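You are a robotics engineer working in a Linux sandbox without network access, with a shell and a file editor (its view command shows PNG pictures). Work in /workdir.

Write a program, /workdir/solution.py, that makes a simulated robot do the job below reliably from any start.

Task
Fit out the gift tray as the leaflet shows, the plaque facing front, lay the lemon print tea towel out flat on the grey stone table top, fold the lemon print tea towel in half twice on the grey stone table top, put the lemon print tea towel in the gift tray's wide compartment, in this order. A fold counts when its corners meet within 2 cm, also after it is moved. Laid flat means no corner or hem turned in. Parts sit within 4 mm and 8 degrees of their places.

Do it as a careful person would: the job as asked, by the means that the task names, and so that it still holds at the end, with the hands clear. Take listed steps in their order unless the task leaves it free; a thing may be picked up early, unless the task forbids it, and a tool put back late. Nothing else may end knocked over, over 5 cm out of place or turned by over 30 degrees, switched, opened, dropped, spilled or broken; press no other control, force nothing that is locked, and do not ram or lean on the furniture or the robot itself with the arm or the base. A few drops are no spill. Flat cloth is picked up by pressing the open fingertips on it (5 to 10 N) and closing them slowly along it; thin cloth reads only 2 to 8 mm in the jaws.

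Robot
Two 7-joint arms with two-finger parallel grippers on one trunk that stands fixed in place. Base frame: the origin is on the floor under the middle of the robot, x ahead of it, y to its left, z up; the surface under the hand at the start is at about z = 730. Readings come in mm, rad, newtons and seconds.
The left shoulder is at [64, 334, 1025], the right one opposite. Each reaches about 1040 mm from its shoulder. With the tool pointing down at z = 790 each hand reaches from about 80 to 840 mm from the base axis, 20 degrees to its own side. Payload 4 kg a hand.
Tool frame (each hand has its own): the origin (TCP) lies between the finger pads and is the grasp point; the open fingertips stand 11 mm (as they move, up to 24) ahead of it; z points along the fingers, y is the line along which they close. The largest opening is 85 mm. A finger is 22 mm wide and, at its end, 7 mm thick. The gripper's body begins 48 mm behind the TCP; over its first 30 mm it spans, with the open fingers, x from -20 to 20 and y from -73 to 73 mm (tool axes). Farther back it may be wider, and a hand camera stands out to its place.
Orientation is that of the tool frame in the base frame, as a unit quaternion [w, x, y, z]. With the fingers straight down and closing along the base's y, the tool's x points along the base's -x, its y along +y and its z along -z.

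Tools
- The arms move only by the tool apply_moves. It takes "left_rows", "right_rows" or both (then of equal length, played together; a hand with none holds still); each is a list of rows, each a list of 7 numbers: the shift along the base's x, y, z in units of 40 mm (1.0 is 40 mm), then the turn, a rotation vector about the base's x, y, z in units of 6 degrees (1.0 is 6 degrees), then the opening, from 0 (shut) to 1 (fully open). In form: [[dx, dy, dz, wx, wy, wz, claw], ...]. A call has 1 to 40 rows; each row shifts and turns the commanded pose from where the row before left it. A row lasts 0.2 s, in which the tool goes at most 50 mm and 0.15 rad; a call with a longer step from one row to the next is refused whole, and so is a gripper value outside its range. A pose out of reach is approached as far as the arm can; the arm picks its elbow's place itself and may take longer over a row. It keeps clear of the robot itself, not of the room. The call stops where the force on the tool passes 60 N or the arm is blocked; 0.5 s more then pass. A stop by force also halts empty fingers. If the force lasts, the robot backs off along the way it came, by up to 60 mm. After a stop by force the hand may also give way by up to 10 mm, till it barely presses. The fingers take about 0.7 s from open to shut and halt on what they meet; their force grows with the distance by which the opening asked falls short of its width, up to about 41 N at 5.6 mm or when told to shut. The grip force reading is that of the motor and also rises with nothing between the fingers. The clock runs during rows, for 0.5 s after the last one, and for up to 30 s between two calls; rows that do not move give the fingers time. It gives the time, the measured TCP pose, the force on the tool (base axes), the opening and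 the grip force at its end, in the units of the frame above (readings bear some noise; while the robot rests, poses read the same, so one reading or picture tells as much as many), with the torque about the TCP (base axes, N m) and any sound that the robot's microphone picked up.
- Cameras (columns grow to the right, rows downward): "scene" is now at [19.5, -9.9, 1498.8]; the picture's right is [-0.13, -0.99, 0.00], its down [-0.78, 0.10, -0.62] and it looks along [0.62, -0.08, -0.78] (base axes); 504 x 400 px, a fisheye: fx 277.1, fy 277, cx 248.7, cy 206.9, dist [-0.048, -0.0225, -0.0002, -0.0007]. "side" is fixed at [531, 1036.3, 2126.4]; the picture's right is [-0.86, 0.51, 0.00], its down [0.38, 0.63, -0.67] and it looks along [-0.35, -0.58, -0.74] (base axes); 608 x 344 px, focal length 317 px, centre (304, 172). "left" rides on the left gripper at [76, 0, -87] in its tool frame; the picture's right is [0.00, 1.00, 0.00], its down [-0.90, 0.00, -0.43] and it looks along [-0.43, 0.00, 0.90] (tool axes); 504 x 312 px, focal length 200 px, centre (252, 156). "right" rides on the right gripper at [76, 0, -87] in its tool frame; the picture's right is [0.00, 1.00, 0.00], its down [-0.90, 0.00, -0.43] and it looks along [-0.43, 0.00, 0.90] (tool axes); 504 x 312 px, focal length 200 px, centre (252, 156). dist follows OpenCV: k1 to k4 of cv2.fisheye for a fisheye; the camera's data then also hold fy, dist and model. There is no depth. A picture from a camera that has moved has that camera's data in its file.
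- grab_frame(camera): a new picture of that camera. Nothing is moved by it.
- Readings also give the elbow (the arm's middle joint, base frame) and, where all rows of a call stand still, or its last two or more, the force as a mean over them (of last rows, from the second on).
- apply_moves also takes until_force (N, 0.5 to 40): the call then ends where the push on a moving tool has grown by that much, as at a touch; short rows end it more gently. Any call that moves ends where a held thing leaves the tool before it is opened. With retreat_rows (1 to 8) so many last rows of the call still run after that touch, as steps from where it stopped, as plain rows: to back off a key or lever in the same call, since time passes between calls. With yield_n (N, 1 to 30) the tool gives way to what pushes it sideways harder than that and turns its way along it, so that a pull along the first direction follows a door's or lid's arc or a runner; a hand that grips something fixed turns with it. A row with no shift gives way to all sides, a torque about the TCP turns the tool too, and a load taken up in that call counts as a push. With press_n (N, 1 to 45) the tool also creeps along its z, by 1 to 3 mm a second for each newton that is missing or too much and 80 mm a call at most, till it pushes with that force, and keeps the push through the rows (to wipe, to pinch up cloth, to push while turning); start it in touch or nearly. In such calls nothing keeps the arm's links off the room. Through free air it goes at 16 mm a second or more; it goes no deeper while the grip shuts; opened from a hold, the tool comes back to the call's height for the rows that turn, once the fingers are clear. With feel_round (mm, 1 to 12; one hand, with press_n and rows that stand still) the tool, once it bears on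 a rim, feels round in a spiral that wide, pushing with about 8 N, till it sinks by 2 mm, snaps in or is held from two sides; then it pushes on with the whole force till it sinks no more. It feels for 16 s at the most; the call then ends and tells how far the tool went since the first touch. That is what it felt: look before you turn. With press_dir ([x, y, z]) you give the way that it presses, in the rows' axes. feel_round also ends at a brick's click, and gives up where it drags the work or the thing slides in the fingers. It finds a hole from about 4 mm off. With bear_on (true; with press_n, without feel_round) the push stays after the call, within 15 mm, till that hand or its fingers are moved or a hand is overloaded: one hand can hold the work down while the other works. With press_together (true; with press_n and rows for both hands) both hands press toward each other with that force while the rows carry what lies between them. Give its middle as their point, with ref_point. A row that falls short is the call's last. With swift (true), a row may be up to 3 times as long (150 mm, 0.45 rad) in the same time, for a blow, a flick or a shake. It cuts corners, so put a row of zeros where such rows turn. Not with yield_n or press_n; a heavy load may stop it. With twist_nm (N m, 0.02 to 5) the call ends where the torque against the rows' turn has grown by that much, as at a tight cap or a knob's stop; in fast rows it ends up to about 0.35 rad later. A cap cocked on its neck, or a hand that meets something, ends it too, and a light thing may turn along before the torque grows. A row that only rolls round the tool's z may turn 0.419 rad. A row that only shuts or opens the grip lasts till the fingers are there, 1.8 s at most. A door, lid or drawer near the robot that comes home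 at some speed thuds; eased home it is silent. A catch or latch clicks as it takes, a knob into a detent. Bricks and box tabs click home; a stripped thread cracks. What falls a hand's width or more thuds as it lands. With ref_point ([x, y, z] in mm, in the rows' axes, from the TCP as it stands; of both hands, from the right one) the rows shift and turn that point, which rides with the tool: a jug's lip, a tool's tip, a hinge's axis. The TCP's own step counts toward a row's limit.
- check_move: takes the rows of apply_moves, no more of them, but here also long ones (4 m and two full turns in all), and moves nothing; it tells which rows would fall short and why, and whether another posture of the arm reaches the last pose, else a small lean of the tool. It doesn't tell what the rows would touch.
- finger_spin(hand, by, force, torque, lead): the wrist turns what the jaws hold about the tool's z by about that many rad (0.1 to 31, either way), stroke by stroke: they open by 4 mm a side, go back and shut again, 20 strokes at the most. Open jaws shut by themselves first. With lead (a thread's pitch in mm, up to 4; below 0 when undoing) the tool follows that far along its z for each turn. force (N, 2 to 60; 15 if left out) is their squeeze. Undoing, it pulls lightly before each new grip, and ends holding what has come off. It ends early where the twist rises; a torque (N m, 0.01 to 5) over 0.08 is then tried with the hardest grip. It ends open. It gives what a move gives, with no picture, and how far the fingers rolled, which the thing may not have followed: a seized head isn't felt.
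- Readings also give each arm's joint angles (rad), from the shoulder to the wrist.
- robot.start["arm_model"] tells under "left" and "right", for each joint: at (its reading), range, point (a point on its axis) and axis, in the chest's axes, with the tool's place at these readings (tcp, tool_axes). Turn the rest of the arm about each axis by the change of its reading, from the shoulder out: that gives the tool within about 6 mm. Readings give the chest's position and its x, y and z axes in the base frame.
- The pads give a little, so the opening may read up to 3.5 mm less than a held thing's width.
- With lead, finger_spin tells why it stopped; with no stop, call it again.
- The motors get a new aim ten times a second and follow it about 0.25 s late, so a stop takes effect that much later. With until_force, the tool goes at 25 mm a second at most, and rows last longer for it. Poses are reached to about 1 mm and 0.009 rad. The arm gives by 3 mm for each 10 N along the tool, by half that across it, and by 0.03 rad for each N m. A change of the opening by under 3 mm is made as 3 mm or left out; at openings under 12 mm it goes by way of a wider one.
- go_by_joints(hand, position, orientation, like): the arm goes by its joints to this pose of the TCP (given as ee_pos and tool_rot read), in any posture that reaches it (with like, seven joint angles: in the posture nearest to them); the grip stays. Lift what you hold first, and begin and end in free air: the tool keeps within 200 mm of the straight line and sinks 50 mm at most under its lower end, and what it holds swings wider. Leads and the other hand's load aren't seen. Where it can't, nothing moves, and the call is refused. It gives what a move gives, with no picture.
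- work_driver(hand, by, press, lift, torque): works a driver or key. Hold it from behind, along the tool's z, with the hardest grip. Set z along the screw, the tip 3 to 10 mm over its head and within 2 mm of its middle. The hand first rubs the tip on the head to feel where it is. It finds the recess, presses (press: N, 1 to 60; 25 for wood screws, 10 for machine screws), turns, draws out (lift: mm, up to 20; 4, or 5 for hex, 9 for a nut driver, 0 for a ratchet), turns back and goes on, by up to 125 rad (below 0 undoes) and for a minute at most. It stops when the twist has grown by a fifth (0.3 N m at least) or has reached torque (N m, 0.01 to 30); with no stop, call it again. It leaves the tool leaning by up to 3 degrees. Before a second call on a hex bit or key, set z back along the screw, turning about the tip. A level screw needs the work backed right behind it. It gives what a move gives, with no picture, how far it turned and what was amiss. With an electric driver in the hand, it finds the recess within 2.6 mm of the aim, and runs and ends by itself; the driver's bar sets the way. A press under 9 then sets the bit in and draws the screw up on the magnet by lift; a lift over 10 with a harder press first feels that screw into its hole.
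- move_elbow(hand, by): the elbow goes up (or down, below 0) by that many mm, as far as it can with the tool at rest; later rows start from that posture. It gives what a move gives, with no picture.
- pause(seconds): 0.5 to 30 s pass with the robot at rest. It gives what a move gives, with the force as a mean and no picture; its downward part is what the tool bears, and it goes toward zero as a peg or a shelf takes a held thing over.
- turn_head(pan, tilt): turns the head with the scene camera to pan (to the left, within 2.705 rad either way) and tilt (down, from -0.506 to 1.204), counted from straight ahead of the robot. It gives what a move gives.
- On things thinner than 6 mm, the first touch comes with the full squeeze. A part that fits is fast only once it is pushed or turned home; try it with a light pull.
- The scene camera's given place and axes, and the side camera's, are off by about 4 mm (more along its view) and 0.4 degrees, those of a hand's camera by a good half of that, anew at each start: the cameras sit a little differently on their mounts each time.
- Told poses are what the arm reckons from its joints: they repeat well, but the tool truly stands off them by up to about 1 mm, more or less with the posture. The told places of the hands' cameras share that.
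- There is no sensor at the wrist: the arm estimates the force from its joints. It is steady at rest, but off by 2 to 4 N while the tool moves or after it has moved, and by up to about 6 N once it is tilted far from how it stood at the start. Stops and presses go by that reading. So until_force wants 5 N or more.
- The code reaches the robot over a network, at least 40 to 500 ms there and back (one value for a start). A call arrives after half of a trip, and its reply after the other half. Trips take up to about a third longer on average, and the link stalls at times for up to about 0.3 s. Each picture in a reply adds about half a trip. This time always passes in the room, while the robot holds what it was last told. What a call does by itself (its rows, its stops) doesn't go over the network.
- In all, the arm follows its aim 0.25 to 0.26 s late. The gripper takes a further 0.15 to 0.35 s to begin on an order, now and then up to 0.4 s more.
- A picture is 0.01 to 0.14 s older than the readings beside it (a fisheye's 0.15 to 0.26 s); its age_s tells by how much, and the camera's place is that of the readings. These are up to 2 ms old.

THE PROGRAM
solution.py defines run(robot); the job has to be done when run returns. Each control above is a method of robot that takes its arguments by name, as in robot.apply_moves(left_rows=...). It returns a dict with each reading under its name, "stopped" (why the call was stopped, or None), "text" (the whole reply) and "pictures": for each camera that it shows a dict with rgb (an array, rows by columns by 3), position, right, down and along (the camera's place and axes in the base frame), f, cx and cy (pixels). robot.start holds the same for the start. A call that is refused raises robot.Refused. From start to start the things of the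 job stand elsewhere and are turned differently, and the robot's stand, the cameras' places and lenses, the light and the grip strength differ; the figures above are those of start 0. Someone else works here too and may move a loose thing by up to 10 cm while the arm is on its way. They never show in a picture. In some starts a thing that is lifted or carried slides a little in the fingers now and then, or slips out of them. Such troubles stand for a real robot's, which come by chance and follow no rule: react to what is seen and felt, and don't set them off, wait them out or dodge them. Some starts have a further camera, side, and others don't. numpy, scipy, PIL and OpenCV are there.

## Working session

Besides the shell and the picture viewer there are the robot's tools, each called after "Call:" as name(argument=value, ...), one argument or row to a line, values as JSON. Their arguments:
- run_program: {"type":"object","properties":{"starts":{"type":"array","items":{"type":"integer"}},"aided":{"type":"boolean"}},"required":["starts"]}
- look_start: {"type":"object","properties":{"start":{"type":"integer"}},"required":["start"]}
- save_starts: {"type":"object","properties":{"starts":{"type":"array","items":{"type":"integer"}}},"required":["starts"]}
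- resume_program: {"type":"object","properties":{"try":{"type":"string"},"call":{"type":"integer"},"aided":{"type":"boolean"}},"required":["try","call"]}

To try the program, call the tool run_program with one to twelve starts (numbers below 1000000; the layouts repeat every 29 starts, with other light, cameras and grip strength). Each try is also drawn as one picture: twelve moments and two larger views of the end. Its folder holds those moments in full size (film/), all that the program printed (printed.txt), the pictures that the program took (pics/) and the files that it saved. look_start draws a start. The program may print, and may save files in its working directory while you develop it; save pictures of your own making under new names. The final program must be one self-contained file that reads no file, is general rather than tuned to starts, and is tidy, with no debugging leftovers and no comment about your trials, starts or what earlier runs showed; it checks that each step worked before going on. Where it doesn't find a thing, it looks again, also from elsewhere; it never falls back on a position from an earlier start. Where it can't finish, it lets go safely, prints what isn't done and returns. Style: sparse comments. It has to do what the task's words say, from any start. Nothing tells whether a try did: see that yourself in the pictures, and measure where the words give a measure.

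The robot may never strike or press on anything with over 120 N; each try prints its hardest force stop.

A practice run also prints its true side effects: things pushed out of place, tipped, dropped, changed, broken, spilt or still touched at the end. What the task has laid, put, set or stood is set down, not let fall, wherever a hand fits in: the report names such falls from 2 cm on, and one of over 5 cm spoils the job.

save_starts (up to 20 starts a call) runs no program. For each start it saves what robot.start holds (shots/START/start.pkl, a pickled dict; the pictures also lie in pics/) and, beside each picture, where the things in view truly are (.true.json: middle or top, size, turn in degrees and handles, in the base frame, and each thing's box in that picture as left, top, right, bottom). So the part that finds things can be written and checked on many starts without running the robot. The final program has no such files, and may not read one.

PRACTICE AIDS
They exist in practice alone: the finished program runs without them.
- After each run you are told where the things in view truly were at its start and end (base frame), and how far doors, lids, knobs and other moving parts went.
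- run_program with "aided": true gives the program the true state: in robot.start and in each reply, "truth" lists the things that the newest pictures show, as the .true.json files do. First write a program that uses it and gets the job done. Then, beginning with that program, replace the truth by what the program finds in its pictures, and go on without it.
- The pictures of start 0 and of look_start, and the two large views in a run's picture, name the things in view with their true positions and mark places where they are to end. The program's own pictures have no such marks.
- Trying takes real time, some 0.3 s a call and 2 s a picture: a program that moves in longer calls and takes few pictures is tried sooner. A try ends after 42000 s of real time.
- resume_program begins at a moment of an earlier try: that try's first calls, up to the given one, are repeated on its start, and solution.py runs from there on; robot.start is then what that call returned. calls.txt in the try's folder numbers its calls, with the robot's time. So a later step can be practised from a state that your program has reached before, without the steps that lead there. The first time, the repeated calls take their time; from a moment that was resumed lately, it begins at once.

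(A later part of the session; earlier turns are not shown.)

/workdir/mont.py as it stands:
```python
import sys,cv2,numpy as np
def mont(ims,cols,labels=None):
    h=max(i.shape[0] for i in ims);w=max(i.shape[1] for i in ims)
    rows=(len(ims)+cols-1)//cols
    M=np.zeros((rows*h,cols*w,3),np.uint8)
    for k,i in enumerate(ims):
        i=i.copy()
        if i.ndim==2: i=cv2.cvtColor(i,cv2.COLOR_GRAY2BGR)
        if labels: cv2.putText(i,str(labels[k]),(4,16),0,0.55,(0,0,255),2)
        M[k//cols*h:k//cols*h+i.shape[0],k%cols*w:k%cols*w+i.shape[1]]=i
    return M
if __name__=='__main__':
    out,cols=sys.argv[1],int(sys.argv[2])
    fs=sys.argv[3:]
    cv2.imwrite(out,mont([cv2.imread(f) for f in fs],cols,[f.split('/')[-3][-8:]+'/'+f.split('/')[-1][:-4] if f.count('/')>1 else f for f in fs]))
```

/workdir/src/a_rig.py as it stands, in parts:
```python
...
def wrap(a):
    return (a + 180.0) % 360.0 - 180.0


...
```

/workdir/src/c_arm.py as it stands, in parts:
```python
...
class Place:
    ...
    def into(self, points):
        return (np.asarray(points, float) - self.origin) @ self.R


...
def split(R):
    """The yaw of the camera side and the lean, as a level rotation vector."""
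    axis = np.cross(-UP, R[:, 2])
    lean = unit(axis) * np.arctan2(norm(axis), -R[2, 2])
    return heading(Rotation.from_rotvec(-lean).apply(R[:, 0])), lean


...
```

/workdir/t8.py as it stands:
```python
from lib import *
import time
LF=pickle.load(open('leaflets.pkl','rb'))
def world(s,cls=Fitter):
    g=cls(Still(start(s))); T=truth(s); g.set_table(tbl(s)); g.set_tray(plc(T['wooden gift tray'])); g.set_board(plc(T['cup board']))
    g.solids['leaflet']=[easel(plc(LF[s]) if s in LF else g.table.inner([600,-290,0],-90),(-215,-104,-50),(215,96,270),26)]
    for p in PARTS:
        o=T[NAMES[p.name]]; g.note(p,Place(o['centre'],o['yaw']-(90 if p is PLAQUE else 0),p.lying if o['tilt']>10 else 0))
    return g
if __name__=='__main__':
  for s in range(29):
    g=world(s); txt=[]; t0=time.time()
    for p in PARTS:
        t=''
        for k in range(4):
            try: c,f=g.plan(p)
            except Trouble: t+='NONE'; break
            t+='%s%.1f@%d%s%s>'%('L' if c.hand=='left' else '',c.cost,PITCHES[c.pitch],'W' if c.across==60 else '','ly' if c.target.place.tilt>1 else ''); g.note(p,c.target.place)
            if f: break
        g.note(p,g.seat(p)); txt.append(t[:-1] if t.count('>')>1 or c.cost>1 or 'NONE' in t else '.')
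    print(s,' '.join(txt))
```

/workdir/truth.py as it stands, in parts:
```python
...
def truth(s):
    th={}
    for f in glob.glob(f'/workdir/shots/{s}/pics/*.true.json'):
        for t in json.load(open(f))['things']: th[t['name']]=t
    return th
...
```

```bash
cd /workdir && python - <<'EOF'
from t8 import *
for s in range(29):
    g=world(s,Folder); T=g.table; t=truth(s)['lemon print tea towel']; r=T.into([0,0,730]); f=lambda p:'%d,%d'%tuple(T.into(p)[:2])
    print(s,'rob %d,%d y%d'%(r[0],r[1],-T.yaw),'tray',f(g.tray.origin),round(wrap(g.tray.yaw-T.yaw)),'brd',f(g.board.origin),round(wrap(g.board.yaw-T.yaw)),'lf',f(LF[s]['centre']) if s in LF else '','tw',f(t['centre']),'|',*[f(c) for c in t['own_corners']])
EOF
```

```text
0 rob -228,373 y-1 tray 222,-414 172 brd 190,323 -69 lf 618,-303 tw 207,-39 | 272,-4 151,67 179,-185 337,-83
1 rob -232,101 y-3 tray 250,-414 163 brd 219,310 -74 lf 574,-277 tw 248,-8 | 334,15 195,101 192,-141 378,-126
2 rob -209,344 y4 tray 233,-394 -131 brd 184,327 -84 lf  tw 141,2 | 225,21 94,114 75,-133 268,-34
3 rob -218,228 y-5 tray 182,-415 -96 brd 188,343 -90 lf 585,-343 tw 164,-56 | 246,-13 117,49 133,-194 297,-119
4 rob -191,436 y-4 tray 184,-409 -83 brd 180,346 -90 lf 566,-268 tw 184,43 | 281,67 143,159 152,-80 308,9
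5 rob -200,317 y-2 tray 240,-382 -101 brd 180,333 -112 lf  tw 205,55 | 307,80 162,164 155,-72 327,34
6 rob -229,111 y-1 tray 246,-392 -78 brd 191,343 -92 lf 603,-261 tw 171,-38 | 263,-14 127,72 122,-163 306,-92
7 rob -221,257 y5 tray 243,-434 -2 brd 180,334 -80 lf 635,-351 tw 145,-31 | 235,-21 121,93 88,-149 244,-27
8 rob -260,86 y-2 tray 230,-420 -87 brd 182,355 -89 lf 622,-311 tw 181,-8 | 268,19 124,99 142,-149 304,-20
9 rob -192,65 y0 tray 223,-416 -166 brd 195,311 -83 lf  tw 159,7 | 246,42 107,118 124,-119 313,-96
10 rob -194,62 y-2 tray 247,-429 177 brd 207,318 -85 lf 672,-275 tw 192,82 | 278,89 165,202 153,-46 301,77
11 rob -223,445 y5 tray 239,-393 -89 brd 219,372 -79 lf 623,-241 tw 153,-49 | 230,-22 112,67 127,-180 263,-65
12 rob -209,350 y-4 tray 219,-397 -75 brd 190,345 -90 lf 564,-272 tw 142,8 | 227,27 96,110 95,-128 259,-37
13 rob -227,76 y-5 tray 235,-393 -97 brd 177,350 -80 lf 627,-356 tw 227,-7 | 318,28 177,105 187,-138 377,-49
14 rob -203,227 y0 tray 189,-404 -84 brd 203,363 -90 lf 629,-272 tw 166,23 | 256,32 136,141 121,-108 278,15
15 rob -233,299 y5 tray 210,-396 -100 brd 202,316 -106 lf 581,-298 tw 120,-6 | 204,-12 103,106 23,-121 229,-75
16 rob -208,237 y0 tray 282,-418 171 brd 215,352 -68 lf 626,-247 tw 159,33 | 242,55 106,136 128,-110 296,34
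17 rob -197,260 y2 tray 229,-420 -86 brd 190,335 -91 lf 559,-253 tw 164,-12 | 256,-10 136,93 101,-136 282,-65
18 rob -214,156 y-4 tray 282,-406 -86 brd 191,346 -90 lf 588,-282 tw 164,46 | 246,57 140,159 117,-86 260,30
19 rob -199,425 y-6 tray 220,-392 -101 brd 184,365 -80 lf 574,-360 tw 145,5 | 229,14 120,122 70,-116 245,-34
20 rob -207,290 y2 tray 195,-407 -86 brd 230,331 -72 lf  tw 148,5 | 229,18 114,123 93,-127 267,-11
21 rob -211,39 y2 tray 237,-407 -10 brd 191,331 -93 lf 610,-285 tw 172,-23 | 252,-7 123,81 128,-157 294,-65
22 rob -227,371 y5 tray 221,-416 -93 brd 183,346 -89 lf 629,-334 tw 177,-32 | 262,0 134,85 140,-165 289,-39
23 rob -233,100 y-5 tray 305,-423 -86 brd 190,333 -95 lf  tw 257,-14 | 332,8 200,84 211,-154 399,13
24 rob -191,420 y-4 tray 167,-402 -94 brd 189,344 -90 lf 580,-228 tw 126,25 | 208,30 114,147 55,-87 248,-75
25 rob -198,410 y-7 tray 237,-387 -88 brd 170,331 -83 lf  tw 128,47 | 216,55 108,167 45,-73 279,-48
26 rob -201,418 y3 tray 233,-394 -85 brd 184,367 -74 lf 600,-296 tw 199,-55 | 275,-19 138,50 158,-198 293,-37
27 rob -226,115 y-2 tray 245,-425 -92 brd 189,337 -96 lf 628,-270 tw 205,-40 | 286,-17 164,82 172,-172 312,-34
28 rob -209,26 y2 tray 260,-386 -103 brd 187,343 -90 lf  tw 170,76 | 260,85 138,188 123,-45 280,70
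```

```bash
cd /workdir && cat cl.py cloths.py | cut -c1-250; ls runs/023_start*/cloth_01.png | wc -l; python - <<'EOF'
import cv2,glob
from mont import mont
fs=sorted(glob.glob('runs/023_start*/cloth_01.png'))
cv2.imwrite('v/a.png',mont([cv2.imread(f)[130:390,70:340] for f in fs],6,[f.split('start')[1][:3] for f in fs]))
EOF
```

```text
import pickle,sys,glob
d=glob.glob('runs/'+sys.argv[1]+'*')[0]; a,b=int(sys.argv[2]),int(sys.argv[3]); H=sys.argv[4:] or ['right']
L=pickle.load(open(d+'/log.pkl','rb'))
for i,(n,A,r,t) in enumerate(L[a-1:b],a):
    if n!='grab_frame': print(i,n[:5],[k[:6] for k in A],len(A.get('right_rows',A.get('left_rows',[]))),r['time'],'r%.0f'%t,*[(r[h+'_ee_pos'],r[h+'_gripper_width'],r[h+'_grasp_force'],r[h+'_contact_force']) for h in H],(r['stopped'] or '')[8:60])
from t8 import *
import re
def cloths(run,sel=None):
    """(n, g, cloth, true corners) for each cloth view of a run"""
    s=int(run.split('start')[1].split('_')[0]); g,F=replay(run,Folder); L=pickle.load(open(f'runs/{run}/log.pkl','rb')); idx=[i+1 for i,e in enumerate(L) if e[0]=='grab_frame']
    for n,h,c in re.findall(r'S(\d+)([lr]) .*? c=(\d+)',open(f'runs/{run}/out.txt').read()):
        if sel and int(n) not in sel: continue
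        j=idx.index(int(c)); S=L[int(c)-1][2]['state']; js=[j]
        while len(js)<3 and F[js[0]-1][0][0]==h and all(e[0]!='apply_moves' or list(e[1])==[F[j][0]+'_rows'] and e[2][F[j][0]+'_ee_pos'][2]>870 for e in L[idx[js[0]-1]:idx[js[0]]]) and idx[js[0]]-idx[js[0]-1]<4: js.insert(0,js[0]-1)
        g.set_table(Place(*S['table'])); g.set_tray(Place(*S['tray'])); g.set_board(Place(*S['board'])); g.solids["leaflet"]=[easel(Place(*S['leaflet']),(-215,-104,-50),(215,96,270),26)]
        g.grey={k:np.array(v) for k,v in S['grey'].items()}; g.bed,g.run_out=Place(*S['bed']),S['run_out']
        pics=[unburnt(remounted(prep(g,F[k]),np.array(S['mount'])*(h=='r'))) for k in js]; g.aim={x:g.pose(x) for x in HANDS}; g.pics=pics
        sheet=Sheet(g.table,(-40,-340),(620,640),1.5); allowed=(g.room(sheet.points+2*UP)>0)|(g.table.into(sheet.points)[...,0]<1)
        T=[t for e in L[:int(c)] for t in e[2].get('truth') or [] if 'towel' in t['name']]
        yield int(n),g,Cloth(sheet,*sheet.draw(pics,3),allowed),np.array(T[-1]['own_corners']) if T else []
def show(c,tc=(),half=190,scale=1):
    im=np.clip(c.colour*150,0,255).astype(np.uint8)[...,::-1].copy(); im[~c.seen]//=3; ix=lambda p:tuple(int(v) for v in np.round(c.sheet.index(p)[::-1]))
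    for p,h in zip(c.outline,c.hemmed):
        if not h: cv2.circle(im,ix(p),1,(255,0,255),-1)
    for n in c.tips: cv2.circle(im,ix(n.tip),7,(0,0,255) if n.true else (255,255,255),1)
    for p in tc: cv2.drawMarker(im,ix(p),(0,0,0),cv2.MARKER_TILTED_CROSS,9,1)
    return im,ix,lambda im:cv2.resize(cv2.getRectSubPix(im,(2*half,int(1.6*half)),tuple(map(float,ix(c.box()[0].origin))))[::-1,::-1],None,fx=scale,fy=scale,interpolation=cv2.INTER_AREA)
12
```

View /workdir/v/a.png

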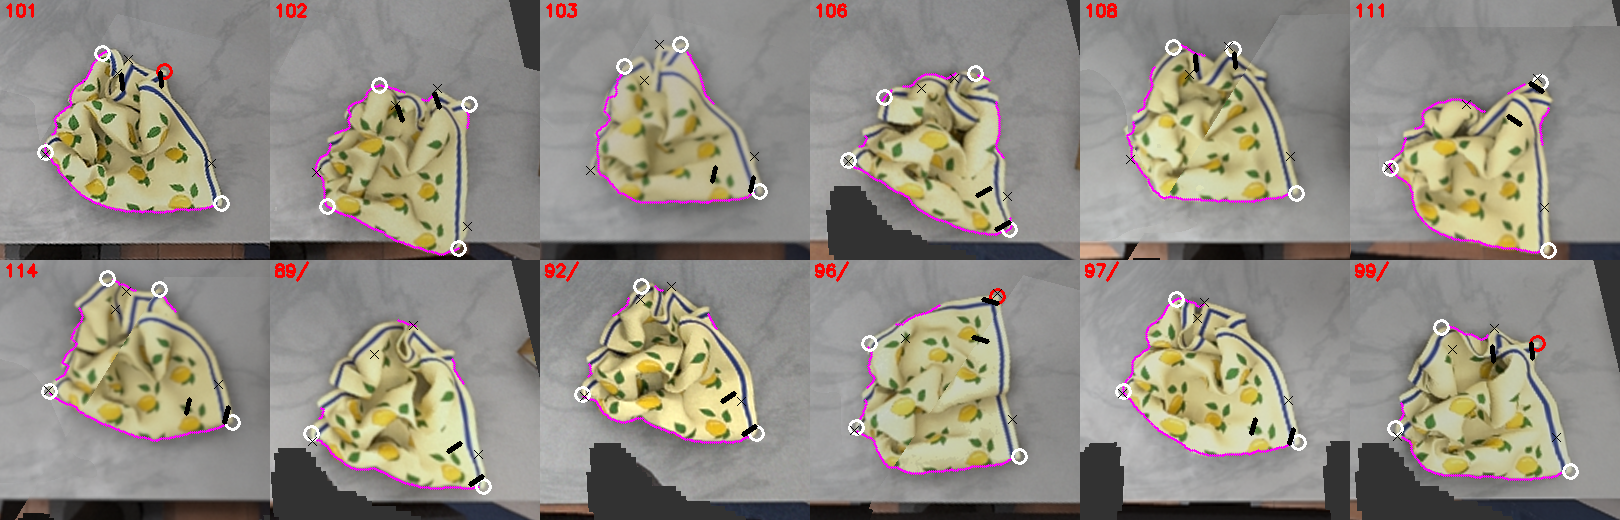

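```bash
cd /workdir && wc -l src/*.py && cat src/a_rig.py src/b_cam.py src/c_arm.py
```

```text
   159 src/a_rig.py
    35 src/b_cam.py
   159 src/c_arm.py
   145 src/d_motion.py
   139 src/e_see.py
    94 src/f_fit.py
   203 src/g_scene.py
   235 src/h_parts.py
   229 src/i_fitter.py
    86 src/s_slide.py
   167 src/t_cloth.py
   360 src/u_towel.py
   101 src/v_fold.py
  2112 total
from contextlib import suppress
from itertools import product

import numpy as np
import cv2
from scipy import ndimage
from scipy.optimize import least_squares, minimize
from scipy.spatial.transform import Rotation

HANDS = ("left", "right")
JAW = 85.0
CAMERA_AT = np.array([76.0, 0.0, -87.0])
UP = np.array([0.0, 0.0, 1.0])


class Trouble(Exception):
    pass


class Slipped(Trouble):
    pass


class Lost(Trouble):
    pass


def other(h):
    return HANDS[h == "left"]


def unit(v):
    v = np.asarray(v, float)
    return v / np.maximum(np.linalg.norm(v, axis=-1, keepdims=True), 1e-9)


def norm(v):
    return float(np.linalg.norm(v))


def wrap(a):
    return (a + 180.0) % 360.0 - 180.0


def heading(v):
    return float(np.degrees(np.arctan2(v[1], v[0])))


def direction(yaw):
    return np.array([np.cos(np.radians(yaw)), np.sin(np.radians(yaw)), 0.0])


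def at(p, z):
    return np.array([p[0], p[1], z], float)


def turn(axis, degrees):
    return Rotation.from_rotvec(unit(axis) * np.radians(degrees)).as_matrix()


def rotvec(R):
    return Rotation.from_matrix(R).as_rotvec()


def tool(yaw, pitch=0.0, roll=0.0):
    """Fingers down, camera side toward yaw; pitch swings the fingertips toward the camera side."""
    down = np.diag([1.0, -1.0, -1.0])
    return turn(UP, yaw) @ turn([0, 1, 0], -pitch) @ turn([1, 0, 0], roll) @ down


class Rig:
    """The robot, with its newest readings and the poses that were last commanded."""

    def __init__(self, robot):
        self.robot = robot
        self.now = dict(robot.start)
        self.aim = {h: self.pose(h) for h in HANDS}
        self.claw = {h: float(np.clip(self.width(h) / JAW, 0, 1)) for h in HANDS}

    def call(self, name, **args):
        reply = getattr(self.robot, name)(**args)
        self.now.update(reply)
        self.reply = reply
        return reply

    def pos(self, h):
        return np.array(self.now[h + "_ee_pos"], float)

    def rot(self, h):
        w, x, y, z = self.now[h + "_tool_rot"]
        return Rotation.from_quat([x, y, z, w]).as_matrix()

    def pose(self, h):
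        return self.pos(h), self.rot(h)

    def width(self, h):
        return float(self.now[h + "_gripper_width"])

    def force(self, h):
        return np.array(self.now[h + "_contact_force"], float)

    def joints(self, h):
        return np.array(self.now[h + "_joint angles"], float)

    def play(self, tracks, **options):
        """Plays equally long lists of (position, rotation, claw), one entry a row."""
        n = len(next(iter(tracks.values())))
        for i in range(0, n, 40):
            rows = {}
            for h, track in tracks.items():
                p0, R0 = self.aim[h]
                rows[h + "_rows"] = []
                for p, R, claw in track[i:i + 40]:
                    row = [*((p - p0) / 40), *(np.degrees(rotvec(R @ R0.T)) / 6), np.clip(claw, 0, 1)]
                    rows[h + "_rows"].append([round(float(v), 5) for v in row])
                    p0, R0 = p, R
                self.aim[h], self.claw[h] = (p0, R0), claw
            reply = self.call("apply_moves", **rows, **options)
            stopped, short = reply["stopped"], "out of reach" in reply["text"]
            if short and not all(self.there(h, *self.aim[h], 10, 5) for h in tracks):
                stopped = stopped or "out of reach"
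            if stopped or short or "press_n" in options:
                for h in tracks:
                    self.aim[h] = self.pose(h)
            if stopped and "left the tool" in stopped:
                raise Slipped("a thing slips out of the fingers")
            if stopped:
                return stopped
        return None

    def move(self, goals, step=45.0, swing=8.0, **options):
        """Moves one or both hands through equally many waypoints (position, rotation[, claw])."""
        tracks = {h: [] for h in goals}
        last = {h: (*self.aim[h], self.claw[h]) for h in goals}
        for k in range(len(next(iter(goals.values())))):
            legs, n = {}, 1
            for h, way in goals.items():
                p0, R0, c0 = last[h]
                p = p0 if way[k][0] is None else np.asarray(way[k][0], float)
                R = R0 if way[k][1] is None else way[k][1]
                c = way[k][2] if len(way[k]) > 2 else c0
                w = rotvec(R @ R0.T)
                n = max(n, int(np.ceil(norm(p - p0) / step)), int(np.ceil(np.degrees(norm(w)) / swing)))
                legs[h], last[h] = (p0, R0, p, w, c), (p, R, c)
            for h, (p0, R0, p, w, c) in legs.items():
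                for t in np.arange(1, n + 1) / n:
                    tracks[h].append((p0 + t * (p - p0), Rotation.from_rotvec(t * w).as_matrix() @ R0, c))
        return self.play(tracks, **options)

    def go(self, h, p=None, R=None, claw=None, **options):
        return self.move({h: [(p, R, self.claw[h] if claw is None else claw)]}, **options)

    def grip(self, hands, opening, rows=1, **options):
        hands = [hands] if isinstance(hands, str) else hands
        return self.play({h: [(*self.aim[h], c) for c in np.linspace(self.claw[h], opening / JAW, rows + 1)[1:]]
                          for h in hands}, **options)

    def frame(self, camera):
        return self.call("grab_frame", camera=camera)["pictures"][camera]


def project(pic, points):
    """Pixels of base-frame points; far outside the picture for those behind the camera."""
    d = np.asarray(points, float) - pic["position"]
    x, y, z = d @ pic["right"], d @ pic["down"], d @ pic["along"]
    if pic.get("model") == "fisheye":
        r = np.hypot(x, y) + 1e-9
        t = np.arctan2(r, z)
        k = pic["dist"]
        s = t * (1 + k[0] * t ** 2 + k[1] * t ** 4 + k[2] * t ** 6 + k[3] * t ** 8) / r
        seen = t < 1.05
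    else:
        s = 1 / np.maximum(z, 1e-3)
        seen = z > 5
    uv = np.stack([pic["cx"] + pic["f"] * s * x, pic["cy"] + pic.get("fy", pic["f"]) * s * y], -1) - 0.5
    return np.where(seen[..., None], uv, -1e4)


def rays(pic, uv):
    uv = np.asarray(uv, float) + 0.5
    x, y = (uv[..., 0] - pic["cx"]) / pic["f"], (uv[..., 1] - pic["cy"]) / pic.get("fy", pic["f"])
    if pic.get("model") == "fisheye":
        r = np.hypot(x, y) + 1e-9
        k, t = pic["dist"], r
        for _ in range(12):
            t = np.minimum(r / (1 + k[0] * t ** 2 + k[1] * t ** 4 + k[2] * t ** 6 + k[3] * t ** 8), 1.4)
        x, y = x * np.tan(t) / r, y * np.tan(t) / r
    return x[..., None] * pic["right"] + y[..., None] * pic["down"] + pic["along"]


def on_level(pic, uv, z):
    """Where the rays through these pixels meet the level z."""
    d = rays(pic, uv)
    return pic["position"] + d * ((z - pic["position"][2]) / np.minimum(d[..., 2], -1e-3))[..., None]


UPPER_ARM, FOREARM, HAND_LENGTH = 421.0, 314.0, 310.0


class Place:
    """A frame: an origin, a heading, and how far its z is tilted toward that heading."""

    def __init__(self, origin, yaw, tilt=0.0, R=None):
        self.origin = np.array(origin, float)
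        self.R = Rotation.from_euler("ZY", [yaw, tilt], degrees=True).as_matrix() if R is None else R
        self.yaw = float(wrap(heading(self.R[:, 1]) - 90))
        self.tilt = float(np.degrees(np.arccos(np.clip(self.R[2, 2], -1, 1))))

    def inner(self, point, yaw=0.0):
        return Place(self.out(point), self.yaw + yaw)

    def moved(self, change):
        """Shifted along and turned about the base's axes (mm, degrees)."""
        return Place(self.origin + change[:3], 0, R=cv2.Rodrigues(np.radians(change[3:]))[0] @ self.R)

    def out(self, points):
        return np.asarray(points, float) @ self.R.T + self.origin

    def into(self, points):
        return (np.asarray(points, float) - self.origin) @ self.R


def box(place, low, high):
    """Signed distance to a box given in a frame."""
    middle, half = (np.add(low, high)) / 2, (np.subtract(high, low)) / 2

    def distance(points):
        d = np.abs(place.into(points) - middle) - half
        return np.linalg.norm(np.maximum(d, 0), axis=-1) + np.minimum(d.max(-1), 0)
    return distance


def easel(place, low, high, lean):
    """A box whose face toward -y leans back."""
    block, normal = box(place, low, high), turn([1, 0, 0], -lean) @ [0, -1, 0]
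    return lambda points: np.maximum(block(points), (place.into(points) - [0, low[1], 0]) @ normal)


def post(foot, radius, height):
    """Signed distance to an upright cylinder."""
    def distance(points):
        d = points - foot
        d = np.stack([np.hypot(d[..., 0], d[..., 1]) - radius, d[..., 2] - height], -1)
        return np.linalg.norm(np.maximum(d, 0), axis=-1) + np.minimum(d.max(-1), 0)
    return distance


def spheres(middles, radii):
    """Signed distance to a set of spheres."""
    return lambda points: (np.linalg.norm(points[..., None, :] - middles, axis=-1) - radii).min(-1)


def tip_ahead(opening):
    return 11 + 13.5 * np.sqrt(max(1 - (opening / JAW) ** 2.2, 0))


def hand_balls(opening):
    """Spheres (x, y, z, radius) that cover a hand, in its tool frame."""
    w, tip = opening / 2, tip_ahead(opening)
    half = [(x, w + 3.5, tip - z, 3.5) for x in (-7.5, 0, 7.5) for z in (3.5, 11, 19)]
    half += [(x, w + 7, tip - 30, 7) for x in (-6, 6)] + [(x, w + 10, tip - 45, 12) for x in (-7, 7)]
    knuckle = 52 + opening * 0.11
    half += [(x, (w + 10 + knuckle) / 2, tip - 60, 12) for x in (-8, 8)]
    half += [(x, y, z, 12) for x in (-8, 8) for y in (knuckle, 30) for z in (-60, -78)] + [(58, 26, -160, 20)]
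    balls = half + [(x, -y, z, r) for x, y, z, r in half]
    balls += [(0, 0, -66, 18), (0, 0, -105, 39), (0, 0, -135, 40), (78, 0, -100, 22), (55, 0, -115, 18)]
    return np.array(balls + [(0, 0, z, 48) for z in (-170, -205, -240, -275, -310)])


def split(R):
    """The yaw of the camera side and the lean, as a level rotation vector."""
    axis = np.cross(-UP, R[:, 2])
    lean = unit(axis) * np.arctan2(norm(axis), -R[2, 2])
    return heading(Rotation.from_rotvec(-lean).apply(R[:, 0])), lean


def joined(yaw, lean):
    return Rotation.from_rotvec(lean).as_matrix() @ tool(yaw)


class Arm:
    """What one arm can reach with its elbow up."""

    def __init__(self, hand, start):
        points = np.array(start["arm_model"][hand]["point"]) + start["chest position"]
        self.hand, self.shoulder = hand, at(points[0], points[1][2])

    def azimuth(self, p):
        return heading(p - self.shoulder)

    def elbow(self, wrist):
        line = wrist - self.shoulder
        d = np.clip(np.linalg.norm(line, axis=-1, keepdims=True), 120, UPPER_ARM + FOREARM - 0.1)
        along = (d * d + UPPER_ARM ** 2 - FOREARM ** 2) / (2 * d)
        line = unit(line)
        return self.shoulder + along * line + np.sqrt(UPPER_ARM ** 2 - along ** 2) * unit(UP - line * line[..., 2:])

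    def strain(self, p, R):
        """0 for an easy pose; from 1 on, a joint is too near its end. Takes arrays of poses too."""
        angle = lambda a, b: np.degrees(np.arccos(np.clip((a * b).sum(-1), -1, 1)))
        wrist = p - HAND_LENGTH * R[..., 2]
        out = wrist - self.shoulder
        fore, side = unit(wrist - self.elbow(wrist)), unit(np.cross(UP, out))
        hinge = unit(np.cross(fore, R[..., 2]) + 0.1 * side)
        hinge = hinge * np.where((hinge * side).sum(-1, keepdims=True) > 0, 1, -1)
        d, radius = np.linalg.norm(out, axis=-1), np.linalg.norm(out[..., :2], axis=-1)
        return np.max([0 * d, (d - 685) / 35, (315 - d) / 45, (220 - radius) / 70, (angle(fore, R[..., 2]) - 95) / 14,
                       (angle(-hinge, R[..., 1]) - 135) / 28, (angle(hinge, side) - 55) / 35], axis=0)

    def balls(self, p, R, opening):
        hand = hand_balls(opening)
        wrist = p - HAND_LENGTH * R[:, 2]
        elbow = self.elbow(wrist)
        links = np.vstack([np.linspace(wrist, elbow, 6)[1:], np.linspace(elbow, self.shoulder, 7)[1:]])
        return np.vstack([hand[:, :3] @ R.T + p, links]), np.r_[hand[:, 3], np.full(len(links), 55.0)]

    def eased(self, point, R, ahead=0.0, axis=None, most=76):
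        """The pose that puts a point this far ahead of the TCP in its place, leant from R no more than is needed."""
        axis = direction(self.azimuth(point) - 90) if axis is None else axis
        leans = np.arange(-most, most + 1, 2.0)
        Rs = Rotation.from_rotvec(np.radians(leans)[:, None] * axis).as_matrix() @ R
        ps = point - ahead * Rs[..., 2]
        k = np.argmin(np.maximum(self.strain(ps, Rs), 0.5) + np.abs(leans) / 2000)
        return ps[k], Rs[k]

    def bend(self, p, R):
        """Above 0 where the hand is bent down from the forearm."""
        wrist = p - HAND_LENGTH * R[:, 2]
        return np.cross(unit(wrist - self.elbow(wrist)), R[:, 2]) @ direction(self.azimuth(wrist) + 90)

    def between(self, a, b):
        """Poses between a and b that keep the wrist off the shoulder, and its joints off their ends."""
        ends = []
        for p, R in (a, b):
            wrist = p - HAND_LENGTH * R[:, 2]
            yaw, lean = split(turn(UP, -self.azimuth(wrist)) @ R)
            ends.append(np.r_[wrist[:2] - self.shoulder[:2], p[2], lean[:2], yaw, min(norm((wrist - self.shoulder)[:2]), 360)])
        poses = self.through(ends)
        if len({self.bend(*pose) > 0 for pose in [a, b] + poses}) > 1:
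            upright = np.array([1, 1, 1, 0, 1, 1, 1])
            poses = self.through([ends[0], ends[0] * upright, ends[1] * upright, ends[1]])
        return poses

    def through(self, states):
        """Poses through states of wrist x and y, height, sideways and forward lean, yaw, and least radius of the wrist."""
        poses = []
        for a, b in zip(states, states[1:]):
            n = int(max(norm((b - a)[:3]) / 10, norm((b - a)[3:5]) / 0.03, abs(b - a)[5] / 2)) + 1
            for x, y, z, sideways, forward, yaw, least in np.linspace(a, b, n, endpoint=False):
                R = turn(UP, heading((x, y))) @ joined(yaw, (sideways, forward, 0))
                wrist = self.shoulder + unit((x, y, 0)) * max(np.hypot(x, y), least)
                poses.append((at(wrist + HAND_LENGTH * R[:, 2], z), R))
        return poses[1:]
```

```bash
cd /workdir && cat src/d_motion.py src/t_cloth.py
```

```text
class Mover(Rig):
    """Moves that mind the arms' reach and the room."""

    def __init__(self, robot):
        super().__init__(robot)
        self.arm = {h: Arm(h, robot.start) for h in HANDS}
        self.table = None
        self.solids = {}
        self.load = {}

    def floor(self):
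        return self.table.origin[2]

    def room(self, points, only=None):
        """How far these points of the table lie from the named things, or from all and the table's front edge."""
        gaps = [distance(points) for name in only or self.solids if name != "arm" for distance in self.solids.get(name, [])]
        return np.min(gaps + [self.table.into(points)[..., 0] + 1000 * bool(only)], axis=0)

    def clearance(self, h, p, R, opening, skip=(), load=None):
        points, radii = self.arm[h].balls(p, R, opening)
        if load is not None:
            points, radii = np.vstack([points, load @ R.T + p]), np.r_[radii, np.zeros(len(load))]
        gaps = [(distance(points) - radii).min() for name, group in self.solids.items() if name not in skip
                for distance in group]
        return min(gaps, default=100.0)

    def apart(self, poses):
        (a, ra), (b, rb) = (self.arm[h].balls(*poses[h], 50) for h in HANDS)
        return float((np.linalg.norm(a[:, None] - b[None], axis=-1) - ra[:, None] - rb[None]).min())

    def cost(self, h, p, R, opening, skip=(), rises=(0,), room=12.0):
        """Infinite for a pose out of reach or in collision; small for an easy one with room around it."""
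        strain = max(self.arm[h].strain(p + rise * UP, R) for rise in rises)
        if strain >= 1:
            return np.inf
        gap = min(self.clearance(h, p + rise * UP, R, opening, skip) for rise in rises)
        return np.inf if gap < 1 else strain ** 2 + 3 * max(0, 1 - gap / room) ** 2

    def there(self, h, p, R, mm=6.0, degrees=3.0):
        return norm(self.pos(h) - p) < mm and np.degrees(norm(rotvec(R @ self.rot(h).T))) < degrees

    def raise_elbow(self, h, slack=60.0):
        p, R = self.pose(h)
        top = self.arm[h].elbow(p - HAND_LENGTH * R[:, 2])
        elbow = np.array(self.now[h + "_elbow"])
        if norm(top - elbow) > slack:
            self.call("move_elbow", hand=h, by=float(max(top[2] - elbow[2], 0) + 10))

    def unwind(self, h):
        """Brings a wrist that has rolled over back to its usual side."""
        joints = self.joints(h)
        if abs(joints[4]) < 1.9:
            return
        u, v, z = self.table.into(self.pos(h))
        self.aim[h] = self.pose(h)
        self.move({h: [(self.table.out([u, v, max(z, 200)]), None), (self.table.out([min(u, 300), max(v, -250), max(z, 200)]), None)]})
        p = self.table.out([200, 250 if h == "left" else -120, 300])
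        R = tool(self.arm[h].azimuth(p))
        x, y, z, w = Rotation.from_matrix(R).as_quat()
        try:
            self.call("go_by_joints", hand=h, position=p.tolist(), orientation=[w, x, y, z], like=list(self.robot.start[h + "_joint angles"]))
        except self.robot.Refused:
            raise Trouble(f"the {h} wrist cannot be turned back") from None
        self.aim[h] = self.pose(h)

    def route(self, h, p, R, height):
        p0, R0 = self.aim[h]
        a, b = (at(p0, max(p0[2], height)), R0), (at(p, max(p[2], height)), R)
        fine, kept = self.arm[h].between(a, b) + [b], [a]
        for pose, (q, S) in zip(fine, fine[1:]):
            if norm(q - kept[-1][0]) > 44 or np.degrees(norm(rotvec(S @ kept[-1][1].T))) > 7.9:
                kept.append(pose)
        return [a] + [self.dodged(h, *pose) for pose in kept[1:]] + [b, (np.asarray(p, float), R)]

    def dodged(self, h, p, R):
        """A pose on the way, shifted off the wall and the leaflet as far as is needed."""
        low = [name for name in self.solids if name not in ("room", "leaflet")]
        for shift in sorted(((u, v, 0) for u in range(-120, 61, 20) for v in range(0, 221, 20)), key=norm):
            q = p + self.table.R @ shift
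            if self.clearance(h, q, R, JAW, low, self.load.get(h)) > 18 and (not any(shift) or self.arm[h].strain(q, R) < 1):
                return q, R
        return p, R

    def stages(self, h, way):
        """The elbow drifts sideways as the hand turns, so near a wall the way is cut into short stages."""
        stages, turned = [[]], 0.0
        for (_, before, *_), pose in zip(way[:1] + way, way):
            elbow = self.arm[h].elbow(pose[0] - HAND_LENGTH * pose[1][:, 2])
            turned += np.degrees(norm(rotvec(pose[1] @ before.T)))
            if turned > max(20, (self.room(elbow, ["room"]) - 60) / 1.5):
                stages, turned = stages + [[]], 0.0
            stages[-1].append(pose)
        return stages

    def travel(self, h, p, R, height=0.0, opening=None, step=45.0):
        """Goes to a pose by way of the given height."""
        for attempt in range(3):
            self.unwind(h)
            claw = self.claw[h] if opening is None else opening / JAW
            way = [(q, S, claw) for q, S in self.route(h, p, R, height)]
            for k, stage in enumerate(self.stages(h, [way[0][:2]] + way[1:])):
                if k:
                    self.raise_elbow(h, 25)
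                stopped = self.move({h: stage}, step=step)
                if stopped:
                    break
            if self.there(h, p, R):
                return self.raise_elbow(h, 25 if self.room(np.array(self.now[h + "_elbow"]), ["room"]) < 170 else 60)
            self.aim[h] = self.pose(h)
            back = unit(at(self.arm[h].shoulder + [420, 0, 0] - self.pos(h), 0))
            self.go(h, self.pos(h) + 25 * back + [0, 0, 20 if self.pos(h)[2] < 1000 else -20])
            self.raise_elbow(h)
        raise Trouble(f"the {h} hand does not get to {np.round(p)}")

    def touch(self, h, p, force=6.0):
        """Moves toward p till something is met; tells whether it was."""
        return bool(self.go(h, p, until_force=force))

    def view_pose(self, h, target, distance, yaws=None, pitch=15.0):
        """A pose whose camera has the target in the part of the picture that the fingers leave free."""
        arm, best = self.arm[h], (np.inf, None)
        base = arm.azimuth(target)
        for rank, yaw in enumerate(base + np.arange(-150, 151, 30) if yaws is None else yaws):
            for extra in (0, -15, 15, 30, 45):
                R = tool(yaw, pitch + extra)
                p = target - distance * (R @ unit([-0.22, 0, 1])) - R @ CAMERA_AT
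                cost = self.cost(h, p, R, JAW, room=35) + abs(extra) / 25
                cost += np.degrees(norm(rotvec(R @ self.aim[h][1].T))) / 250 if yaws is None else rank / 10
                best = min(best, (cost, (p, R)), key=lambda b: b[0])
        if best[1] is None:
            raise Trouble(f"no view of {np.round(target)} for the {h} hand")
        return best[1]

    def look(self, h, target, distance, yaws=None, pitch=15.0):
        p, R = self.view_pose(h, np.asarray(target, float), distance, yaws, pitch)
        self.travel(h, p, R, min(p[2], 880), None if h in self.load else JAW)
        return self.frame(h)

    def park(self, h, wide=20):
        arm = self.arm[h]
        u, v, z = self.table.into(at(arm.shoulder + 420 * direction(wide if h == "left" else -wide), 1080))
        p = self.table.out([u, max(v, -440), z])
        self.travel(h, p, tool(arm.azimuth(p)), 880)


LONG, SHORT = 450.0, 320.0
HEM = 13.0
STITCH, STRIDE = 3.0, 9.0


def left_of(d):
    return np.cross(UP, d)


def unburnt(pic):
    """The picture with what is too bright for the camera counted as very bright."""
    colour = pic["colour"].copy()
    burnt = pic["rgb"][..., :2].min(-1) >= 249
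    colour[burnt] *= np.maximum(1.35 / colour[burnt, :1], 1)
    return dict(pic, colour=colour)


def cloth_mask(colour, usable, step):
    """The towel and its stripe. Where glare takes the cream away, cloth is what is lighter than the table nearby."""
    light, yellow, red = tints(colour, 0.7)
    cream = opened((yellow > 0.13) & (red < 0.045) & (light > 0.3) & usable, 1)
    lemon = opened((yellow > 0.45) & (red < 0.03 + 0.08 * yellow) & usable, 1)
    bare = (usable & ~near(cream | (yellow < -0.16), 35 / step) & (light > 0.6)).astype(np.float32)
    ground = cv2.GaussianBlur(colour[..., 0] * bare, (0, 0), 25 / step) + 1e-4
    ground /= cv2.GaussianBlur(bare, (0, 0), 25 / step) + 1e-4
    bright = (colour[..., 0] > 1.13 * np.maximum(ground, 1)) & usable
    around = cv2.morphologyEx(colour[..., 0], cv2.MORPH_CLOSE, disc(9 / step))
    stripe = (yellow < 0.03) & (colour[..., 0] < 0.72 * around) & closed(cream | bright, 9 / step)
    stripe |= (yellow < -0.2) & usable & near(cream | bright, 7 / step)
    glare = bright & (near(stripe, 11 / step) | near(lemon, 24 / step))
    parts = [b for b in blobs(closed(cream | stripe | lemon | glare, 2)) if (b & lemon).sum() > 300 / step ** 2]
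    if not parts:
        raise Trouble("the towel is not in view")
    mask = opened(ndimage.binary_fill_holes(parts[0]), 2)
    return mask, stripe & mask


def outline_of(sheet, mask):
    """Evenly spaced points round a mask, with the mask to their left."""
    rim = max(cv2.findContours(mask.astype(np.uint8), cv2.RETR_EXTERNAL, cv2.CHAIN_APPROX_NONE)[0], key=len)
    line = sheet.point(ndimage.gaussian_filter1d(rim[:, 0, ::-1].astype(float), 1.5, axis=0, mode="wrap"))
    if np.cross(line, np.roll(line, -1, 0))[:, 2].sum() < 0:
        line = line[::-1]
    line = np.vstack([line, line[:1]])
    arc = np.r_[0, np.cumsum(np.linalg.norm(np.diff(line, axis=0), axis=1))]
    return np.stack([np.interp(np.arange(0, arc[-1], STITCH), arc, line[:, i]) for i in range(3)], 1)


class Nook:
    """A point of the outline with the ways onward and back from it; true for a corner of the towel itself."""

    def __init__(self, index, tip, onward, back, true):
        self.index, self.tip, self.onward, self.back, self.true = index, tip, onward, back, true
        self.inward = unit(onward + back + 0.2 * left_of(onward - back))


class Side:
    """A stretch of hem that nothing covers, with the cloth to its left."""

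    def __init__(self, first, last, length):
        self.first, self.last, self.length = first, last, length
        self.corners = first.true + last.true


class Cloth:
    """The towel as it shows from above: its outline, where that is a hem with its blue stripe, and its corners."""

    def __init__(self, sheet, colour, seen, allowed):
        self.sheet, self.colour, self.seen = sheet, colour, seen
        self.mask, self.stripe = cloth_mask(colour, seen & allowed, sheet.step)
        self.area = self.mask.sum() * sheet.step ** 2
        self.middle = sheet.points[self.mask].mean(0)
        self.depth = cv2.distanceTransform(self.mask.astype(np.uint8), cv2.DIST_L2, 5) * sheet.step
        self.outline = outline_of(sheet, self.mask)
        way = unit(self.shifted(4) - self.shifted(-4))
        inside = self.outline + np.arange(5, 22, 1.5)[:, None, None] * left_of(way)
        striped = sheet.sample(self.stripe, inside).max(0) > 0.4
        self.hemmed = ndimage.uniform_filter1d(striped.astype(float), 11, mode="wrap") > 0.55
        a, b = unit(self.outline - self.shifted(-13)), unit(self.shifted(13) - self.outline)
        self.bend = np.degrees(np.arctan2(np.cross(a, b)[:, 2], (a * b).sum(1)))
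        peaks = (self.bend > 52) & (self.bend == ndimage.maximum_filter1d(self.bend, 41, mode="wrap"))
        self.tips = [self.nook_at(k, True) for k in np.flatnonzero(peaks)]
        self.corners = [nook for nook in self.tips if nook.true]

    def shifted(self, count):
        return np.roll(self.outline, -count, 0)

    def nook_at(self, k, peak=False):
        n, runs = len(self.outline), (np.arange(3, 24), -np.arange(3, 24))
        ways = [unit(self.outline[(k + run[15:]) % n].mean(0) - self.outline[(k + run[:5]) % n].mean(0)) for run in runs]
        true = peak and min(self.hemmed[(k + run) % n].mean() for run in runs) > 0.7
        return Nook(k, self.outline[k], *ways, bool(true))

    def nook(self, score):
        """The tip at the point of the outline that scores highest."""
        k = int(np.argmax(score))
        tip = min(self.tips, key=lambda nook: norm(nook.tip - self.outline[k]), default=None)
        return tip if tip and norm(tip.tip - self.outline[k]) < 25 else self.nook_at(k)

    def nook_near(self, nook):
        """The tip that one seen earlier has become, or that lies beyond it."""
        return self.nook(-self.outline @ nook.inward - np.linalg.norm(self.outline - nook.tip, axis=1) / 2)

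    def hem(self, corner, sense):
        """Points of the stripe that runs onward (sense 1) or back from a corner, as far as it shows."""
        way = corner.onward if sense > 0 else corner.back
        points, ways, found, offsets = [corner.tip + 20 * way + sense * HEM * left_of(way)], [way], 0, np.arange(-7, 7.5)
        while len(points) < min(found + 6, LONG / STRIDE) and way @ ways[-8:][0] > 0.75:
            spots = points[-1] + STRIDE * way + offsets[:, None] * left_of(way)
            weights = np.prod([self.sheet.sample(self.stripe, spots + ahead * way) for ahead in (-4, 0, 4)], axis=0)
            if weights.sum() > 0.4:
                found = len(points)
            points.append(np.average(spots, 0, weights + 0.003))
            ways.append(unit(25 * way + points[-1] - points[-2]) if len(points) > 2 else way)
            way = ways[-1]
        return np.array(points[:found + 1])

    def sides(self):
        """The hems that run from a corner to the next one, or to where they leave the outline."""
        for corner, sense in product(self.corners, (1, -1)):
            points = self.hem(corner, sense)
            if len(points) * STRIDE > 200:
                way = unit(points[-1] - points[-5])
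                end = self.nook(-np.linalg.norm(self.outline - points[-1] - HEM * (way - sense * left_of(way)), axis=1))
                if norm(end.tip - points[-1]) < 55:
                    yield Side(*(corner, end)[::sense], len(points) * STRIDE + 11 + (end.tip - points[-1]) @ way)

    def room_for(self, nook, closing, opening, margin=2.0):
        """The point nearest to a tip at which both open fingertips stand on the cloth, or None."""
        grid = np.stack(np.meshgrid(np.arange(-90, 91, 2.0), np.arange(-90, 91, 2.0), [0.0]), -1).reshape(-1, 3)
        feet = np.array([s * (opening / 2 + 6) * closing + t * 9 * left_of(closing) for s in (-1, 1) for t in (-1, 1)])
        depth = self.sheet.sample(self.depth, nook.tip + grid[:, None] + feet).min(1)
        far = np.where(depth > margin, np.linalg.norm(grid, axis=1), np.inf)
        return nook.tip + grid[far.argmin()] if far.min() < np.inf else None

    def box(self):
        """The least rectangle round the outline: its frame, with y the axis nearer to the base's y, and its size."""
        middle, size, angle = cv2.minAreaRect(self.outline[:, :2].astype(np.float32))
        quarters = int(round(angle / 90))
        return Place(at(middle, self.middle[2]), angle - 90 * quarters), np.roll(size, quarters)

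    def quad(self):
        """The four outermost points: near right, far right, far left, near left."""
        flat = self.box()[0].into(self.outline)
        return self.outline[np.argmax(flat[:, :2] @ np.array([[-1, 1, 1, -1], [-1, -1, 1, 1]]), 0)]

    def rim(self, point, inward):
        """Where the line through a point close to the outline crosses it."""
        line = self.outline - point
        close = (abs(line @ left_of(inward)) < 9) & (abs(line @ inward) < 60)
        return point + inward * (np.median(line[close] @ inward) if close.any() else 0)

    def blunt(self, corner):
        """How far a corner stays behind the point where its two hems would meet."""
        n = len(self.outline)
        a, b = (self.outline[(corner.index + run) % n].mean(0) for run in (np.arange(8, 24), -np.arange(8, 24)))
        normals = np.array([left_of(corner.onward), left_of(corner.back)])[:, :2]
        meet = np.linalg.lstsq(normals, [normals[0] @ a[:2], normals[1] @ b[:2]], rcond=None)[0]
        return float((corner.tip[:2] - meet) @ corner.inward[:2])

    def lies_flat(self):
        if len(self.corners) != 4 or self.hemmed.mean() < 0.98 or self.area < 0.92 * LONG * SHORT:
            return False
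        sides = sorted(norm(a.tip - b.tip) for a, b in zip(self.corners, self.corners[1:] + self.corners[:1]))
        return min(np.divide(sides, [SHORT, SHORT, LONG, LONG])) > 0.9 and max(map(self.blunt, self.corners)) < 10
```

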